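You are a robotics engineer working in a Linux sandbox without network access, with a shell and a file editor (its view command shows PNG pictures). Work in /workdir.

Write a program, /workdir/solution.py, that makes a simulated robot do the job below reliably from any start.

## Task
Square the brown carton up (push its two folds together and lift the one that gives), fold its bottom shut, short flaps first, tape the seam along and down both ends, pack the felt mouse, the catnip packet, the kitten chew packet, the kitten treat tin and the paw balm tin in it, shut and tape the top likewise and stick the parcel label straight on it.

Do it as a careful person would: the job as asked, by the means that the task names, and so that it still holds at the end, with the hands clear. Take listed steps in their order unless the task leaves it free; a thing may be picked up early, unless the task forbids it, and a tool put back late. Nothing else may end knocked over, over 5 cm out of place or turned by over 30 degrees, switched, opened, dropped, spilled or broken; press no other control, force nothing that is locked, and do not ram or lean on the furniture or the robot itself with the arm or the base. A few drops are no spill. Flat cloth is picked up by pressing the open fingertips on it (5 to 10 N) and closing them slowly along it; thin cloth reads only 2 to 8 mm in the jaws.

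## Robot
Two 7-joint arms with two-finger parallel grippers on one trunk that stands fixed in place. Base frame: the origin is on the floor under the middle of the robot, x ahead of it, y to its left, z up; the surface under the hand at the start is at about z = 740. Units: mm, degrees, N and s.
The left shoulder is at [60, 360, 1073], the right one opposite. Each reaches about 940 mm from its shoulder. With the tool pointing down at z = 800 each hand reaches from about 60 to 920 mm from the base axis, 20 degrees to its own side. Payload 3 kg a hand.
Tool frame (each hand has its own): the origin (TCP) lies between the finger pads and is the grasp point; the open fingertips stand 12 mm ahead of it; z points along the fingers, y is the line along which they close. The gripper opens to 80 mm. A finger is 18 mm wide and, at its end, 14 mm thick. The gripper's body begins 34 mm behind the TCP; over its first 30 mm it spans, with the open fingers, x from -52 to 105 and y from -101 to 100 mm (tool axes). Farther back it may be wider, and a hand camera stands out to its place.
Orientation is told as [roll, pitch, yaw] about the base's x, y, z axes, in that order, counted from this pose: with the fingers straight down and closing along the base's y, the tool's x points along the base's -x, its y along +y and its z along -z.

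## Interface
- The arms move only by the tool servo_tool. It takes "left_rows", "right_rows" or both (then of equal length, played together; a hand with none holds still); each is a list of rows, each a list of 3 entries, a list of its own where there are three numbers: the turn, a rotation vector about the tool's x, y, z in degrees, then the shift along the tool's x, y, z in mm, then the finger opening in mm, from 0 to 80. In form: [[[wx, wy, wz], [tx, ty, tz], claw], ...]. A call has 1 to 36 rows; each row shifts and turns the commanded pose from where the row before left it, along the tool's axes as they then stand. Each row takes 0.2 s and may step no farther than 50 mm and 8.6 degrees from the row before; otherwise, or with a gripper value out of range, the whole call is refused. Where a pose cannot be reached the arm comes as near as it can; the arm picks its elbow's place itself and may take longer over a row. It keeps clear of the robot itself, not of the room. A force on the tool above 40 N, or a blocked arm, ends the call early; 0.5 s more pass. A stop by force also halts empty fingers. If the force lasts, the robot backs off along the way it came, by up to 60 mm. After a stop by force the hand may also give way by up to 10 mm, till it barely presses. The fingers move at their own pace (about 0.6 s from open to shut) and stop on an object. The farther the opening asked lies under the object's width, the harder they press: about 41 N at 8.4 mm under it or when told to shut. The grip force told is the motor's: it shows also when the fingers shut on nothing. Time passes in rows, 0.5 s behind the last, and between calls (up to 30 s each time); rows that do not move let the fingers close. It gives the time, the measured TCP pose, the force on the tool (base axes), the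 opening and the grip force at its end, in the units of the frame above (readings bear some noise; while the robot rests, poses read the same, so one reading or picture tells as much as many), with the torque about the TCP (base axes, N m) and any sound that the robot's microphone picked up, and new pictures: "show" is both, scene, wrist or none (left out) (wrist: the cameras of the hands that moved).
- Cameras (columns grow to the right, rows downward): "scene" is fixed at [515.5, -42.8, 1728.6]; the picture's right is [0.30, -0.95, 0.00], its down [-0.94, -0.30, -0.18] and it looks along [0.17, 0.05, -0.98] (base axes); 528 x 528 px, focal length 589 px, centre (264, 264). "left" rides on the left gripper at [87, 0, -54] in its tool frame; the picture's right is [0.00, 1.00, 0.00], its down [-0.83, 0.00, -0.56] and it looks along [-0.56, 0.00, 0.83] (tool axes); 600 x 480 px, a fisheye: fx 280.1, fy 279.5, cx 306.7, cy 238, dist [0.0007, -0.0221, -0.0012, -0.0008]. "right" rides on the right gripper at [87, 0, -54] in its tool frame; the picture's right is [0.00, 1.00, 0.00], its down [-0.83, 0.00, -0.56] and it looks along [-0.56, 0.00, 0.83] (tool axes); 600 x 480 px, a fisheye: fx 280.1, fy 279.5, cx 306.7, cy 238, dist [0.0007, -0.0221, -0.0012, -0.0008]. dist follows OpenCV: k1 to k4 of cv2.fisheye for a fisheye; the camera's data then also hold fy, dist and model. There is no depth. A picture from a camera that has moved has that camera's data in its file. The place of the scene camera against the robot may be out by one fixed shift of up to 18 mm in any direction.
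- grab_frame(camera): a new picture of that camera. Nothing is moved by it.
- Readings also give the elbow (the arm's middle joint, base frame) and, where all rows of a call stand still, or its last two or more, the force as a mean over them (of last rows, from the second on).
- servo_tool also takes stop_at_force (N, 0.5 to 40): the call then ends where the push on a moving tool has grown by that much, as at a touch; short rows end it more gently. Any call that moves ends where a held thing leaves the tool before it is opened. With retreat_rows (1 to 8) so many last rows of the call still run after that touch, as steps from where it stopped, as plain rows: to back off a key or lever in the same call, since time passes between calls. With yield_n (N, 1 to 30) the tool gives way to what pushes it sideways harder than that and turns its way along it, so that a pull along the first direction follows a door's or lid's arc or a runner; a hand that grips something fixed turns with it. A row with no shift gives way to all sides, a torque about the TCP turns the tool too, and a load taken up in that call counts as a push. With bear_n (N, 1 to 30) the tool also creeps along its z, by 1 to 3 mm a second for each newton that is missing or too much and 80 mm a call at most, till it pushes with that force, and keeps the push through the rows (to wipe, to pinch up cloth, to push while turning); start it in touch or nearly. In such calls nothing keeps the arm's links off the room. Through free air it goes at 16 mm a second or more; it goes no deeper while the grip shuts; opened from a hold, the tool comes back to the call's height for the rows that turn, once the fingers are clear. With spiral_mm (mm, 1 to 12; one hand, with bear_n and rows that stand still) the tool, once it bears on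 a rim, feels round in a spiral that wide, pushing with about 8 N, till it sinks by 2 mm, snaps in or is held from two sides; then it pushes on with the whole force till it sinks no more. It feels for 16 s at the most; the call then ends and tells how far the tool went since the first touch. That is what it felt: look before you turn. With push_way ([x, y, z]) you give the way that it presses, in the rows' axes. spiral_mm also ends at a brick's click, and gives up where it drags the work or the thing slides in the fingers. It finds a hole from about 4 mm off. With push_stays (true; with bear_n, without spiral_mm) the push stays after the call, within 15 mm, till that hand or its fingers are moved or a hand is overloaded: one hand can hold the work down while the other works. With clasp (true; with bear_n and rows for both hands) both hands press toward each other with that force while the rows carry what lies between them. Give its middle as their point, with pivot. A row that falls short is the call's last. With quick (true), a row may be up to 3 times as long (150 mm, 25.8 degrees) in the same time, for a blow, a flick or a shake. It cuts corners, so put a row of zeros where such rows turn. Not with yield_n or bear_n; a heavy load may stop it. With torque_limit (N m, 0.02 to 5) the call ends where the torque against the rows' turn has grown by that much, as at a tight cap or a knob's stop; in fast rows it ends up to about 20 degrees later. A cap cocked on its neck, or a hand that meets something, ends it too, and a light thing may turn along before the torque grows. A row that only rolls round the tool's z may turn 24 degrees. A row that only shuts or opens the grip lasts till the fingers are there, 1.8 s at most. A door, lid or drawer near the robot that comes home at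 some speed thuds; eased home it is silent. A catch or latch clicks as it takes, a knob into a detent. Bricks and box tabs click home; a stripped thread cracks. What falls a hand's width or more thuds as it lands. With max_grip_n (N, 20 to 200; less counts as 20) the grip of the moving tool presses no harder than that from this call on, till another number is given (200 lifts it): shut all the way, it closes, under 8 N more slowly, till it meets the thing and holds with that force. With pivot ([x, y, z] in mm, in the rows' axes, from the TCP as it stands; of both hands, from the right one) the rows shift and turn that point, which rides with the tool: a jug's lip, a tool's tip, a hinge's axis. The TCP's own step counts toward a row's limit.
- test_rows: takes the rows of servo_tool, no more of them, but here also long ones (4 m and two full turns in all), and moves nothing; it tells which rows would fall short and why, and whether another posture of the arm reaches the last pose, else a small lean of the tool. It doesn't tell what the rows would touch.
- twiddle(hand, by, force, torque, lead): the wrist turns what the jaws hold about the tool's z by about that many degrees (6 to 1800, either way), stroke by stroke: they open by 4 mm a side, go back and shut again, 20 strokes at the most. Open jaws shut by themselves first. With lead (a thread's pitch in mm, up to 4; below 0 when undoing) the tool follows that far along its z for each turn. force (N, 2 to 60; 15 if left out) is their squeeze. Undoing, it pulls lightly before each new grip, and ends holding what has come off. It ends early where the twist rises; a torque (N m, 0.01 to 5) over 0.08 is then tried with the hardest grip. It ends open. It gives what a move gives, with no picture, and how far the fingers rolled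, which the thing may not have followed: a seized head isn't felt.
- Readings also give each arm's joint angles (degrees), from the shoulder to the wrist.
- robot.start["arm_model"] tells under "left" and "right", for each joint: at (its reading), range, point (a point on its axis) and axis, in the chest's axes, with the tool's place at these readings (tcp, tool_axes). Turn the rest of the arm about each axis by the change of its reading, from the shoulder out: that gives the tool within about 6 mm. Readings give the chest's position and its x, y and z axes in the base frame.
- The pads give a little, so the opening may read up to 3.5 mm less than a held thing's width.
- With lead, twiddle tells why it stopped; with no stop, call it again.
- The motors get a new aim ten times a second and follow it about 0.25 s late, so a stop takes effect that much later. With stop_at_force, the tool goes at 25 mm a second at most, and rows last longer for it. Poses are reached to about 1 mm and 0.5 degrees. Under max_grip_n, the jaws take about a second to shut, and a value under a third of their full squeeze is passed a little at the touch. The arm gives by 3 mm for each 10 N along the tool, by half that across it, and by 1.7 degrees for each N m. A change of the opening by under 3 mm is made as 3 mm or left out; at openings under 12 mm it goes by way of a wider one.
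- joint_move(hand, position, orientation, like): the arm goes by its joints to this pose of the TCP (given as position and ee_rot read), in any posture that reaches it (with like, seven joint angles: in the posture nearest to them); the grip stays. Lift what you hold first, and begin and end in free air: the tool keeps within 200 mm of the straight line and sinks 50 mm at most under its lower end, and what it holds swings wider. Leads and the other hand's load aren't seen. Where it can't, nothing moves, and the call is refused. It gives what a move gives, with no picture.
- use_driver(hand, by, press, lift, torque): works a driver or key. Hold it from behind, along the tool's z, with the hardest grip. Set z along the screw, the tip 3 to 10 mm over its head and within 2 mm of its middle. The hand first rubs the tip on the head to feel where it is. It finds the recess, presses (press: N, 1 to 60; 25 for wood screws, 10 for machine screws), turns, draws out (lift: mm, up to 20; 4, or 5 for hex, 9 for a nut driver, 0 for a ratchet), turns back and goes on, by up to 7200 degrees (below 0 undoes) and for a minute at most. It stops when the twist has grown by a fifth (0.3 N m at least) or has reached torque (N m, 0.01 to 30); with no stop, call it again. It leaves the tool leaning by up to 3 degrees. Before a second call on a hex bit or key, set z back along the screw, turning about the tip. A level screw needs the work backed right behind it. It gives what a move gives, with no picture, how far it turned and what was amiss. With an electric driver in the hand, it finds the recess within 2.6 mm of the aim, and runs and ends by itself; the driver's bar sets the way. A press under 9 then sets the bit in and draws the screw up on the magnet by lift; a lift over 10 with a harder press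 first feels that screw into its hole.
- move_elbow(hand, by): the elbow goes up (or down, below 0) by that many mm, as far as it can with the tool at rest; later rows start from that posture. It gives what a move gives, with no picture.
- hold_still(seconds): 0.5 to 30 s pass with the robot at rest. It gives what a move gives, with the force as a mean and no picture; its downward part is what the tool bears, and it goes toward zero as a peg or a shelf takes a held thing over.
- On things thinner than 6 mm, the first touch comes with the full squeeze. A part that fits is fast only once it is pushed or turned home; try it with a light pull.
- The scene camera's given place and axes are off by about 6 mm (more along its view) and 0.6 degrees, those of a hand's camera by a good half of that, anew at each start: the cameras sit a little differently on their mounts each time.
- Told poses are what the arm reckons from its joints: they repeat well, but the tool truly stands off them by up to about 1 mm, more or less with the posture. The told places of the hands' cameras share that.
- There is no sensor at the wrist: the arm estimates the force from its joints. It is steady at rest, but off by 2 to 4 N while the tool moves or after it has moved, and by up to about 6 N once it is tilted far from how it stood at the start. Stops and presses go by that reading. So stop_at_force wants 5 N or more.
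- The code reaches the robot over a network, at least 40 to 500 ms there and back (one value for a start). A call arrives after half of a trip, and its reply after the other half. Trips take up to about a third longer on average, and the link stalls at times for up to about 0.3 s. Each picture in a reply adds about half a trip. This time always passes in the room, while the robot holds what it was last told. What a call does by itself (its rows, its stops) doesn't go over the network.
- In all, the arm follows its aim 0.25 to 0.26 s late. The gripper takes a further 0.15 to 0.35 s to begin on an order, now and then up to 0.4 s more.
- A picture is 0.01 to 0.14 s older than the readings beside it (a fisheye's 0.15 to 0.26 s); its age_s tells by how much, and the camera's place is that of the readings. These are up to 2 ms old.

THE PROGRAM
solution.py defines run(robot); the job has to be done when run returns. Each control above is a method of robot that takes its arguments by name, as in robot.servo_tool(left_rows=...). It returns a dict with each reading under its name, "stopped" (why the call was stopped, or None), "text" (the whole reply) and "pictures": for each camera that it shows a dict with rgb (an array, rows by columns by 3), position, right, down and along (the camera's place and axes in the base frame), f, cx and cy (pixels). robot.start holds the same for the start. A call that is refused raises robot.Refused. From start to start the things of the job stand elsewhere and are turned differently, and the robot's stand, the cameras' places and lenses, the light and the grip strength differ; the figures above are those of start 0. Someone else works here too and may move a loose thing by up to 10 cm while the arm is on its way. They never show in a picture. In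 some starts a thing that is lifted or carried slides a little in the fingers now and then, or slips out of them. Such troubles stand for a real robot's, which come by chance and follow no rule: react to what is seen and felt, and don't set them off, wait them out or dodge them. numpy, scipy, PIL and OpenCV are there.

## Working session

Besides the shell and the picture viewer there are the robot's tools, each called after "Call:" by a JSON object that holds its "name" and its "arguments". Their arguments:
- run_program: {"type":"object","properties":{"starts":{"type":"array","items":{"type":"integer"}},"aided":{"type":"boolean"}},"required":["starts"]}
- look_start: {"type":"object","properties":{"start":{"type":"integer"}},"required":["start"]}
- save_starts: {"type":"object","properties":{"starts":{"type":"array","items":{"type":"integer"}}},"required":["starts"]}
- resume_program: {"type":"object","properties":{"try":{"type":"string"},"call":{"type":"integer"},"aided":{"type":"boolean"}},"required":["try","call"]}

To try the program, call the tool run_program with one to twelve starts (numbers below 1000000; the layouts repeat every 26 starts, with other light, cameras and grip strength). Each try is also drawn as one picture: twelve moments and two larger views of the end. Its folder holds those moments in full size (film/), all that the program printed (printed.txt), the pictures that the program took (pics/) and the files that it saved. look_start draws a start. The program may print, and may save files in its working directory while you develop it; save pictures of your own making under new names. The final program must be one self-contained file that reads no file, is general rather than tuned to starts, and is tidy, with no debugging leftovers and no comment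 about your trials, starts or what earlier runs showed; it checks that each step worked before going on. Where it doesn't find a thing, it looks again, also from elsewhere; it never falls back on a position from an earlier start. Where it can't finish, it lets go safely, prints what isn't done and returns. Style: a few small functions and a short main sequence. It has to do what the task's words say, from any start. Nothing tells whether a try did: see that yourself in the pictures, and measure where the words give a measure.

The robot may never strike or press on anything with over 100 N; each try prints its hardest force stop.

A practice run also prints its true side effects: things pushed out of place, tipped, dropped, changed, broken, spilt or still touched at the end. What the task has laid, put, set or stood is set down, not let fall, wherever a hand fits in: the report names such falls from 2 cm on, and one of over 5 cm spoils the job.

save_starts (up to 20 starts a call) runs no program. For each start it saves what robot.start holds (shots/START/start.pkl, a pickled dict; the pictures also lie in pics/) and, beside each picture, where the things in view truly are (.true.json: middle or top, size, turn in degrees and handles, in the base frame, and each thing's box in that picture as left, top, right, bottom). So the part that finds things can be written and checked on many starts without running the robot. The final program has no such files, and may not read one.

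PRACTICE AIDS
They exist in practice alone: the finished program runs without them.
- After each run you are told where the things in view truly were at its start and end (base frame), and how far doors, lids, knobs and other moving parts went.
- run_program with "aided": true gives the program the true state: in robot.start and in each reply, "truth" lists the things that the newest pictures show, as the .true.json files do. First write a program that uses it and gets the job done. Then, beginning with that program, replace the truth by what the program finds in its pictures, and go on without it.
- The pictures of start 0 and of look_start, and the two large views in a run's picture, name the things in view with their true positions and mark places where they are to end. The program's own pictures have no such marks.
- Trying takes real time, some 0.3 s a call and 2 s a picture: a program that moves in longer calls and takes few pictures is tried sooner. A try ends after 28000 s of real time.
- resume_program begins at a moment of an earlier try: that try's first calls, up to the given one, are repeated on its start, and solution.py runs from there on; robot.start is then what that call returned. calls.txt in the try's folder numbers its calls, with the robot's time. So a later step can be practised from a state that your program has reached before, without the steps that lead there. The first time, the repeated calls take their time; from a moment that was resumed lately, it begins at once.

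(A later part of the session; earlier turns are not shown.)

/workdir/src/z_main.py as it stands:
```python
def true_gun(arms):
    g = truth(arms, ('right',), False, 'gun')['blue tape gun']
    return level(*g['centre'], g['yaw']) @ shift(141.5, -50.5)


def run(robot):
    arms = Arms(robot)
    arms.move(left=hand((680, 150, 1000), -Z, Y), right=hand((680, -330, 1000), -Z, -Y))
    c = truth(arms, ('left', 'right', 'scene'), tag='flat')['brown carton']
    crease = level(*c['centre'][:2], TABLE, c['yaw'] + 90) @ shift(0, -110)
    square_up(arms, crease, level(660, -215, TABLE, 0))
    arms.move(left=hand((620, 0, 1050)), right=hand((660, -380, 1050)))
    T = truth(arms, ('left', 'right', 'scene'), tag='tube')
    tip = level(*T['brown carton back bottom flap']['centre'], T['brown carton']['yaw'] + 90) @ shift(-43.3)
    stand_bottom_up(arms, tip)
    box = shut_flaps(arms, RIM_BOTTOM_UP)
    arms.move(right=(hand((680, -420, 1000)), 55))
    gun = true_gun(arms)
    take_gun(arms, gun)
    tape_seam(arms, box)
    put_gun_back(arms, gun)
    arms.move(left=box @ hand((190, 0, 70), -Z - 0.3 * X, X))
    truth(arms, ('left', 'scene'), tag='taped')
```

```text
truly, at the start (base frame, mm): brown carton middle [628.0, -12.0, 742.0], turned -102.0 degrees; felt mouse middle [661.0, 173.0, 762.0], turned 0.0 degrees; brown carton inside top [589.0, -4.0, 828.0], turned -102.0 degrees; catnip packet middle [836.0, 313.0, 766.0], turned -88.0 degrees; kitten chew packet middle [752.0, 315.0, 767.0], turned -93.0 degrees; kitten treat tin middle [836.0, 193.0, 771.0], turned -90.0 degrees; paw balm tin middle [756.0, 215.0, 764.0], turned -90.0 degrees; parcel label middle [583.0, 297.0, 825.0], turned -90.0 degrees; label feeder middle [609.0, 297.0, 787.0], turned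 -90.0 degrees; goods board middle [700.0, 255.0, 745.0], turned -90.0 degrees; brown carton back bottom flap middle [505.0, -159.0, 752.0], turned to 0.0 degrees (shut 90.0, open 0.0); brown carton right bottom flap middle [504.0, -185.0, 745.0], turned to -0.0 degrees (shut 90.0, open 0.0); brown carton back wall middle [592.0, -178.0, 752.0], turned to 178.0 degrees (shut 90.0, open 0.0); brown carton right wall middle [587.0, -203.0, 745.0], turned to 2.0 degrees (shut 90.0, open 0.0); brown carton front bottom flap middle [541.0, 7.0, 742.0], turned to 0.0 degrees (shut 90.0, open 0.0); brown carton left bottom flap middle [550.0, 31.0, 749.0], turned to 0.0 degrees (shut 90.0, open 0.0)
truly, at the end (base frame, mm): brown carton middle [628.0, -12.0, 742.0], turned -102.0 degrees; felt mouse middle [661.0, 173.0, 762.0], turned 0.0 degrees; brown carton inside top [589.0, -4.0, 828.0], turned -102.0 degrees; catnip packet middle [836.0, 313.0, 766.0], turned -88.0 degrees; kitten chew packet middle [752.0, 315.0, 767.0], turned -93.0 degrees; kitten treat tin middle [836.0, 193.0, 771.0], turned -90.0 degrees; paw balm tin middle [756.0, 215.0, 764.0], turned -90.0 degrees; parcel label middle [583.0, 297.0, 825.0], turned -90.0 degrees; brown carton back top flap middle [679.0, -197.0, 752.0], turned to 0.0 degrees (shut 90.0, open 0.0); brown carton right top flap middle [670.0, -220.0, 745.0], turned to -0.0 degrees (shut 90.0, open 0.0); label feeder middle [609.0, 297.0, 787.0], turned -90.0 degrees; brown carton back wall middle [592.0, -178.0, 752.0], turned to 178.0 degrees (shut 90.0, open 0.0); brown carton right wall middle [587.0, -203.0, 745.0], turned to 2.0 degrees (shut 90.0, open 0.0); brown carton back bottom flap middle [505.0, -159.0, 752.0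], turned to 0.0 degrees (shut 90.0, open 0.0); brown carton right bottom flap middle [504.0, -185.0, 745.0], turned to -0.0 degrees (shut 90.0, open 0.0); brown carton front top flap middle [714.0, -30.0, 742.0], turned to 0.0 degrees (shut 90.0, open 0.0)
truly, parts that move: brown carton back bottom flap turns from 90 (shut) to 0 (open) degrees: 0 at the start, 0 to 0 on the way, 0 at the end; brown carton right bottom flap turns from 90 (shut) to 0 (open) degrees: -0 at the start, -0 to -0 on the way, -0 at the end; brown carton back wall turns from 90 (shut) to 0 (open) degrees: 178 at the start, 178 to 178 on the way, 178 at the end; brown carton right wall turns from 90 (shut) to 0 (open) degrees: 2 at the start, 2 to 2 on the way, 2 at the end; brown carton front bottom flap turns from 90 (shut) to 0 (open) degrees: 0 at the start, 0 to 0 on the way, 0 at the end; brown carton left bottom flap turns from 90 (shut) to 0 (open) degrees: 0 at the start, 0 to 0 on the way, 0 at the end; brown carton right top flap turns from 90 (shut) to 0 (open) degrees: -0 at the start, -0 to -0 on the way, -0 at the end; brown carton back top flap turns from 90 (shut) to 0 (open) degrees: 0 at the start, 0 to 0 on the way, 0 at the end

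start 37: the program ran to its end; ended at 12 s after 12 calls; force stops 0; side effects: none; picture: runs/069_start37/film.png
truly, at the start (base frame, mm): brown carton middle [705.0, -51.0, 742.0], turned -102.0 degrees; felt mouse middle [661.0, 123.0, 762.0], turned 0.0 degrees; brown carton inside top [666.0, -43.0, 828.0], turned -102.0 degrees; catnip packet middle [836.0, 263.0, 766.0], turned -88.0 degrees; kitten chew packet middle [752.0, 265.0, 767.0], turned -93.0 degrees; kitten treat tin middle [836.0, 143.0, 771.0], turned -90.0 degrees; paw balm tin middle [756.0, 165.0, 764.0], turned -90.0 degrees; parcel label middle [583.0, 247.0, 825.0], turned -90.0 degrees; label feeder middle [609.0, 247.0, 787.0], turned -90.0 degrees; brown carton back bottom flap middle [582.0, -198.0, 752.0], turned to 0.0 degrees (shut 90.0, open 0.0); brown carton right bottom flap middle [581.0, -224.0, 745.0], turned to -0.0 degrees (shut 90.0, open 0.0); brown carton back wall middle [669.0, -217.0, 752.0], turned to 178.0 degrees (shut 90.0, open 0.0); brown carton right wall middle [664.0, -242.0, 745.0], turned to 2.0 degrees (shut 90.0, open 0.0); goods board middle [700.0, 205.0, 745.0], turned -90.0 degrees; brown carton front bottom flap middle [618.0, -32.0, 742.0], turned to 0.0 degrees (shut 90.0, open 0.0); brown carton left bottom flap middle [627.0, -9.0, 749.0], turned to 0.0 degrees (shut 90.0, open 0.0)
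truly, at the end (base frame, mm): brown carton middle [705.0, -51.0, 742.0], turned -102.0 degrees; felt mouse middle [661.0, 123.0, 762.0], turned 0.0 degrees; brown carton inside top [666.0, -43.0, 828.0], turned -102.0 degrees; catnip packet middle [836.0, 263.0, 766.0], turned -88.0 degrees; kitten chew packet middle [752.0, 265.0, 767.0], turned -93.0 degrees; kitten treat tin middle [836.0, 143.0, 771.0], turned -90.0 degrees; paw balm tin middle [756.0, 165.0, 764.0], turned -90.0 degrees; parcel label middle [583.0, 247.0, 825.0], turned -90.0 degrees; brown carton back wall middle [669.0, -217.0, 752.0], turned to 178.0 degrees (shut 90.0, open 0.0); brown carton right wall middle [664.0, -242.0, 745.0], turned to 2.0 degrees (shut 90.0, open 0.0); brown carton back top flap middle [756.0, -236.0, 752.0], turned to 0.0 degrees (shut 90.0, open 0.0); label feeder middle [609.0, 247.0, 787.0], turned -90.0 degrees; brown carton back bottom flap middle [582.0, -198.0, 752.0], turned to 0.0 degrees (shut 90.0, open 0.0); brown carton right top flap middle [747.0, -260.0, 745.0], turned to -0.0 degrees (shut 90.0, open 0.0); brown carton right bottom flap middle [581.0, -224.0, 745.0], turned to -0.0 degrees (shut 90.0, open 0.0); brown carton left wall middle [710.0, -27.0, 749.0], turned to 2.0 degrees (shut 90.0, open 0.0)
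truly, parts that move: brown carton back bottom flap turns from 90 (shut) to 0 (open) degrees: 0 at the start, 0 to 0 on the way, 0 at the end; brown carton right bottom flap turns from 90 (shut) to 0 (open) degrees: -0 at the start, -0 to -0 on the way, -0 at the end; brown carton back wall turns from 90 (shut) to 0 (open) degrees: 178 at the start, 178 to 178 on the way, 178 at the end; brown carton right wall turns from 90 (shut) to 0 (open) degrees: 2 at the start, 2 to 2 on the way, 2 at the end; brown carton front bottom flap turns from 90 (shut) to 0 (open) degrees: 0 at the start, 0 to 0 on the way, 0 at the end; brown carton left bottom flap turns from 90 (shut) to 0 (open) degrees: 0 at the start, 0 to 0 on the way, 0 at the end; brown carton right top flap turns from 90 (shut) to 0 (open) degrees: -0 at the start, -0 to -0 on the way, -0 at the end; brown carton back top flap turns from 90 (shut) to 0 (open) degrees: 0 at the start, 0 to 0 on the way, 0 at the end

start 38: the program ran to its end; ended at 13 s after 12 calls; force stops 0; side effects: none; picture: runs/069_start38/film.png
truly, at the start (base frame, mm): brown carton middle [636.0, -48.0, 742.0], turned -108.0 degrees; felt mouse middle [661.0, 123.0, 762.0], turned 0.0 degrees; brown carton inside top [599.0, -36.0, 828.0], turned -108.0 degrees; catnip packet middle [836.0, 263.0, 766.0], turned -88.0 degrees; kitten chew packet middle [752.0, 265.0, 767.0], turned -93.0 degrees; kitten treat tin middle [836.0, 143.0, 771.0], turned -90.0 degrees; paw balm tin middle [756.0, 165.0, 764.0], turned -90.0 degrees; parcel label middle [583.0, 247.0, 825.0], turned -90.0 degrees; label feeder middle [609.0, 247.0, 787.0], turned -90.0 degrees; goods board middle [700.0, 205.0, 745.0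], turned -90.0 degrees; brown carton back top flap middle [668.0, -237.0, 752.0], turned to 0.0 degrees (shut 90.0, open 0.0); brown carton back wall middle [583.0, -209.0, 752.0], turned to 178.0 degrees (shut 90.0, open 0.0); tea towel middle [450.0, 652.0, 882.0], its own corners [[283.0, 765.0, 880.0], [285.0, 761.0, 882.0], [292.0, 762.0, 883.0], [296.0, 762.0, 886.0]], 27% lying open; brown carton right top flap middle [656.0, -260.0, 745.0], turned to -0.0 degrees (shut 90.0, open 0.0); brown carton right wall middle [575.0, -233.0, 745.0], turned to 2.0 degrees (shut 90.0, open 0.0); brown carton front top flap middle [721.0, -76.0, 742.0], turned to 0.0 degrees (shut 90.0, open 0.0)
truly, at the end (base frame, mm): brown carton middle [636.0, -48.0, 742.0], turned -108.0 degrees; felt mouse middle [661.0, 123.0, 762.0], turned 0.0 degrees; brown carton inside top [599.0, -36.0, 828.0], turned -108.0 degrees; catnip packet middle [836.0, 263.0, 766.0], turned -88.0 degrees; kitten chew packet middle [752.0, 265.0, 767.0], turned -93.0 degrees; kitten treat tin middle [836.0, 143.0, 771.0], turned -90.0 degrees; paw balm tin middle [756.0, 165.0, 764.0], turned -90.0 degrees; parcel label middle [583.0, 247.0, 825.0], turned -90.0 degrees; brown carton back top flap middle [668.0, -237.0, 752.0], turned to 0.0 degrees (shut 90.0, open 0.0); label feeder middle [609.0, 247.0, 787.0], turned -90.0 degrees; brown carton right top flap middle [656.0, -260.0, 745.0], turned to -0.0 degrees (shut 90.0, open 0.0); brown carton back wall middle [583.0, -209.0, 752.0], turned to 178.0 degrees (shut 90.0, open 0.0); brown carton right wall middle [575.0, -233.0, 745.0], turned to 2.0 degrees (shut 90.0, open 0.0); brown carton front top flap middle [721.0, -76.0, 742.0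], turned to 0.0 degrees (shut 90.0, open 0.0); brown carton left top flap middle [725.0, -51.0, 749.0], turned to 0.0 degrees (shut 90.0, open 0.0); brown carton back bottom flap middle [499.0, -182.0, 752.0], turned to 0.0 degrees (shut 90.0, open 0.0)
truly, parts that move: brown carton back top flap turns from 90 (shut) to 0 (open) degrees: 0 at the start, 0 to 0 on the way, 0 at the end; brown carton back wall turns from 90 (shut) to 0 (open) degrees: 178 at the start, 178 to 178 on the way, 178 at the end; brown carton right top flap turns from 90 (shut) to 0 (open) degrees: -0 at the start, -0 to -0 on the way, -0 at the end; brown carton right wall turns from 90 (shut) to 0 (open) degrees: 2 at the start, 2 to 2 on the way, 2 at the end; brown carton front top flap turns from 90 (shut) to 0 (open) degrees: 0 at the start, 0 to 0 on the way, 0 at the end; brown carton back bottom flap turns from 90 (shut) to 0 (open) degrees: 0 at the start, 0 to 0 on the way, 0 at the end; brown carton left top flap turns from 90 (shut) to 0 (open) degrees: 0 at the start, 0 to 0 on the way, 0 at the end; brown carton left wall turns from 90 (shut) to 0 (open) degrees: 2 at the start, 2 to 2 on the way, 2 at the end
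```

```bash
cd /workdir && ls
```

```text
b.sh
dev
fit1.py
k.py
k1.py
k11.py
k12.py
k2.py
k3.py
k4.py
k5.py
k6.py
k7.py
k8.py
k9.py
kin.py
m.py
pics
runs
shots
solution.py
src
start0
t1.py
t_main.py
t_pack.py
t_tape.py
tab.py
tab2.py
tab3.py
v
vis.py
```

```bash
cd /workdir && cat b.sh && wc -l src/* dev.py dev/* && cat src/a_base.py && cat dev.py
```

```text
cat src/a_base.py src/dev.py $(ls src/[b-y]_*.py) ${1:-src/z_main.py} > solution.py; python3 -c "import ast;ast.parse(open('solution.py').read())"
  176 src/a_base.py
  211 src/c_carton.py
   80 src/d_tape.py
   35 src/dev.py
   99 src/e_pack.py
   43 src/f_label.py
   23 src/z_main.py
   94 dev/base.py
   42 dev/cal.py
   13 dev/e1.py
   66 dev/fl.py
   16 dev/gun.py
   11 dev/look.py
   41 dev/sq.py
   28 dev/turn.py
   29 dev/vis.py
 1007 totalwc: dev.py: No such file or directory
```

```bash
cd /workdir && cat src/a_base.py src/dev.py
```

```text
from collections import namedtuple

import cv2
import numpy as np
from scipy.optimize import least_squares
from scipy.spatial.transform import Rotation

# Poses are 4x4 matrices; lengths are in mm, angles in degrees.
X, Y, Z = np.eye(3)
HANDS = ('left', 'right')
TABLE = 740.0


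class Trouble(Exception):
    """A step did not work."""


def sin(a):
    return np.sin(np.radians(a))


def cos(a):
    return np.cos(np.radians(a))


def unit(v):
    return np.asarray(v, float) / np.linalg.norm(v)


def frame(point=(0, 0, 0), axes=np.eye(3)):
    pose = np.eye(4)
    pose[:3, :3], pose[:3, 3] = axes, point
    return pose


def shift(x=0.0, y=0.0, z=0.0):
    return frame((x, y, z))


def turn(axis, angle):
    return frame(axes=Rotation.from_rotvec(unit(axis) * angle, degrees=True).as_matrix())


def level(x, y, z, yaw):
    return shift(x, y, z) @ turn(Z, yaw)


def heading(pose):
    return np.degrees(np.arctan2(pose[1, 0], pose[0, 0]))


def apply(pose, points):
    return np.asarray(points, float) @ pose[:3, :3].T + pose[:3, 3]


def inverse(pose):
    return np.linalg.inv(pose)


def along(base, x=0.0, y=0.0, z=0.0):
    """A shift along the axes of `base`."""
    return frame(base[:3, :3] @ (x, y, z))


def swing(pose):
    return Rotation.from_matrix(pose[:3, :3]).as_rotvec(degrees=True)


def between(a, b, part):
    partial = Rotation.from_rotvec(swing(inverse(a) @ b) * part, degrees=True).as_matrix()
    return frame(a[:3, 3] + (b[:3, 3] - a[:3, 3]) * part, a[:3, :3] @ partial)


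def hand(point, pointing=-Z, camera=-X, touch=(0, 0, 0)):
    """The tool pose that puts the tool's own point `touch` at `point`."""
    z = unit(pointing)
    x = unit(camera - z * (z @ camera))
    return frame(point, np.column_stack([x, np.cross(z, x), z])) @ frame(-np.array(touch, float))


TIP, BACK_EDGE = (0, 0, 12), (-9, 0, 12)
DOWN = hand((0, 0, 0))


class Arms:
    """Moves the hands along poses and keeps the newest readings."""

    def __init__(self, robot):
        self.robot, self.last = robot, dict(robot.start)
        self.claw = {h: min(80.0, self.last[h + '_width']) for h in HANDS}
        self.aim = {h: self.pose(h) for h in HANDS}
        self.heard = ''

    def pose(self, h):
        axes = Rotation.from_euler('xyz', self.last[h + '_ee_rot'], degrees=True).as_matrix()
        return frame(self.last[h + '_position'], axes) @ DOWN

    def force(self, h):
        return np.array(self.last[h + '_wrist_force'])

    def width(self, h):
        return self.last[h + '_width']

    def call(self, control, **arguments):
        try:
            reply = getattr(self.robot, control)(**arguments)
        except self.robot.Refused as why:
            raise Trouble('the robot refused a move: %s' % why)
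        self.last.update(reply)
        self.heard += ''.join(line for line in reply['text'].split('\n') if line.startswith('heard'))
        note(self, reply)  # DEV
        return reply

    def move(self, step=45, angle=8, feel=None, grip=None, **ways):
        """Lead each named hand through its list of poses, or of (pose, opening), in step with the other.

        With `feel` the move ends at a touch of that force, and True tells so."""
        ways = {h: way if isinstance(way, list) else [way] for h, way in ways.items()}
        track = {h: [(self.aim[h], self.claw[h])] for h in ways}
        for i in range(max(map(len, ways.values()))):
            goal = {h: way[min(i, len(way) - 1)] for h, way in ways.items()}
            goal = {h: g if isinstance(g, tuple) else (g, track[h][-1][1]) for h, g in goal.items()}
            gaps = [inverse(track[h][-1][0]) @ goal[h][0] for h in ways]
            count = int(max(max(np.linalg.norm(g[:3, 3]) / step, np.linalg.norm(swing(g)) / angle) for g in gaps) - 1e-6) + 1
            for h in ways:
                start = track[h][-1][0]
                track[h] += [(between(start, goal[h][0], (k + 1) / count), goal[h][1]) for k in range(count)]
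        options = {name: value for name, value in (('stop_at_force', feel), ('max_grip_n', grip)) if value}
        for first in range(0, len(track[next(iter(ways))]) - 1, 36):
            for h in ways:
                part = track[h][first:first + 37]
                gaps = [inverse(a[0]) @ b[0] for a, b in zip(part, part[1:])]
                options[h + '_rows'] = [[swing(g).tolist(), g[:3, 3].tolist(), float(p[1])] for g, p in zip(gaps, part[1:])]
                self.aim[h], self.claw[h] = part[-1]
            reply = self.call('servo_tool', **options)
            if reply['stopped'] or 'short by' in reply['text']:
                self.aim.update({h: self.pose(h) for h in ways})
                if feel and reply['stopped']:
                    return True
                raise Trouble(reply['stopped'] or 'a pose was out of reach')
        return False

    def go(self, step=45, **ways):
        """Move through free air; there the readings tell where the hands are really aimed."""
        self.move(step, **ways)
        for h in ways:
            self.aim[h] = frame(self.pose(h)[:3, 3], between(self.aim[h], self.pose(h), 0.5)[:3, :3])

    def travel(self, h, pose, opening=None):
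        """Go to a pose with the fingers downward, turning the way round that the wrist allows."""
        stop = -55 if h == 'left' else 55
        old, new = [(heading(p) - stop) % 360 + stop for p in (self.aim[h], pose)]
        half = level(*(self.aim[h] + pose)[:3, 3] / 2, (old + new) / 2) @ turn(X, 180)
        way = [half, pose] if abs(new - old) > 150 else [pose]
        self.go(**{h: [(p, self.claw[h] if opening is None else opening) for p in way]})

    def nudge(self, step=45, **offsets):
        self.move(step, **{h: frame(offset) @ self.aim[h] for h, offset in offsets.items()})

    def touch(self, h, offset, force=5):
        """Go slowly by `offset` at the most, and tell the pose at which the hand met something."""
        if not self.move(1.5, feel=force, **{h: frame(offset) @ self.aim[h]}):
            raise Trouble('the hand met nothing where it should have')
        return self.aim[h]

    def jaws(self, h, opening, grip=None):
        self.move(grip=grip, **{h: (self.aim[h], opening)})
        return self.width(h)

    def jump(self, h, pose, posture):
        """Go through free air by the joints, into the posture nearest to the given one."""
        angles = Rotation.from_matrix((pose @ DOWN)[:3, :3]).as_euler('xyz', degrees=True)
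        self.call('joint_move', hand=h, position=pose[:3, 3].tolist(), orientation=angles.tolist(), like=list(posture))
        self.aim[h] = self.pose(h)


import pickle, warnings
warnings.simplefilter('ignore')
np.set_printoptions(precision=1, suppress=True, linewidth=200)
COUNT = [0]
def note(a, rep):
    COUNT[0] += 1
    for l in rep.get('text', '').split('\n'):
        if l.strip() and not l.startswith(('clock', 'left_', 'right_', 'chest', 'stops so far', 'left joints', 'right joints', 'hardest press', 'heard: rip')) and '.png' not in l and 'as much as was asked' not in l: print('   #%d NOTE' % COUNT[0], l[:200])
def show(a, tag='', hs=HANDS, q=False):
    print(tag, '#%d t=%.0f' % (COUNT[0], a.last['clock']), *['%s%s F%s w%.0f%s' % (h[0], a.pose(h)[:3, 3], a.force(h), a.width(h), ' q%s' % np.round(a.last[h + '_joint angles']).astype(int) if q else '') for h in hs])
SAVED = [0]
def truth(a, cams=('scene',), say=True, tag=''):
    T = {}; pics = {}
    for cam in cams:
        rep = a.robot.grab_frame(camera=cam); COUNT[0] += 1; pics[cam] = rep['pictures'][cam]
        T.update({e['name']: e for e in rep.get('truth', [])})
    if tag:
        SAVED[0] += 1
        pickle.dump(dict(tag=tag, truth=T, pics={k: dict(v, rgb=cv2.imencode('.png', v['rgb'])[1]) for k, v in pics.items()}, poses={h: a.pose(h) for h in HANDS}, width={h: a.width(h) for h in HANDS}), open('v%03d_%s.pkl' % (SAVED[0], tag), 'wb'))
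    o = []
    for k, e in T.items():
        if k == 'brown carton': o.append('C%s y%d t%d' % ([int(v) for v in e['centre']], e['yaw'], e['tilt']))
        elif k.startswith('brown carton') and 'now' in e: o.append('%s:%.0f' % (''.join(w[0] for w in k.split()[2:]).upper(), e['now']))
    if say: print('  TRUE', tag, '#%d' % COUNT[0], ' '.join(sorted(o)))
    return T
def true_box(a, z, cams=('left',), tag='box'):
    T = truth(a, cams, tag=tag)
    if 'brown carton' not in T or not any(k.endswith('wall') for k in T): T.update(truth(a, [c for c in ('left', 'right', 'scene') if c not in cams]))
    W = {k.split()[2]: e for k, e in T.items() if k.endswith('wall')}
    c = T['brown carton']; yaw = (c['yaw'] + 90) % 180 - 90; F = level(*c['centre'][:2], z, yaw)
    if 'back' in W: mid = (np.array(c['centre']) + W['back']['centre']) / 2
    else:
        w = apply(inverse(F), next(iter(W.values()))['centre']); mid = apply(F, (w[0] - np.sign(w[0]) * 111.8, w[1], 0))
    print('    box', mid, yaw)
    return level(*mid[:2], z, yaw)
```

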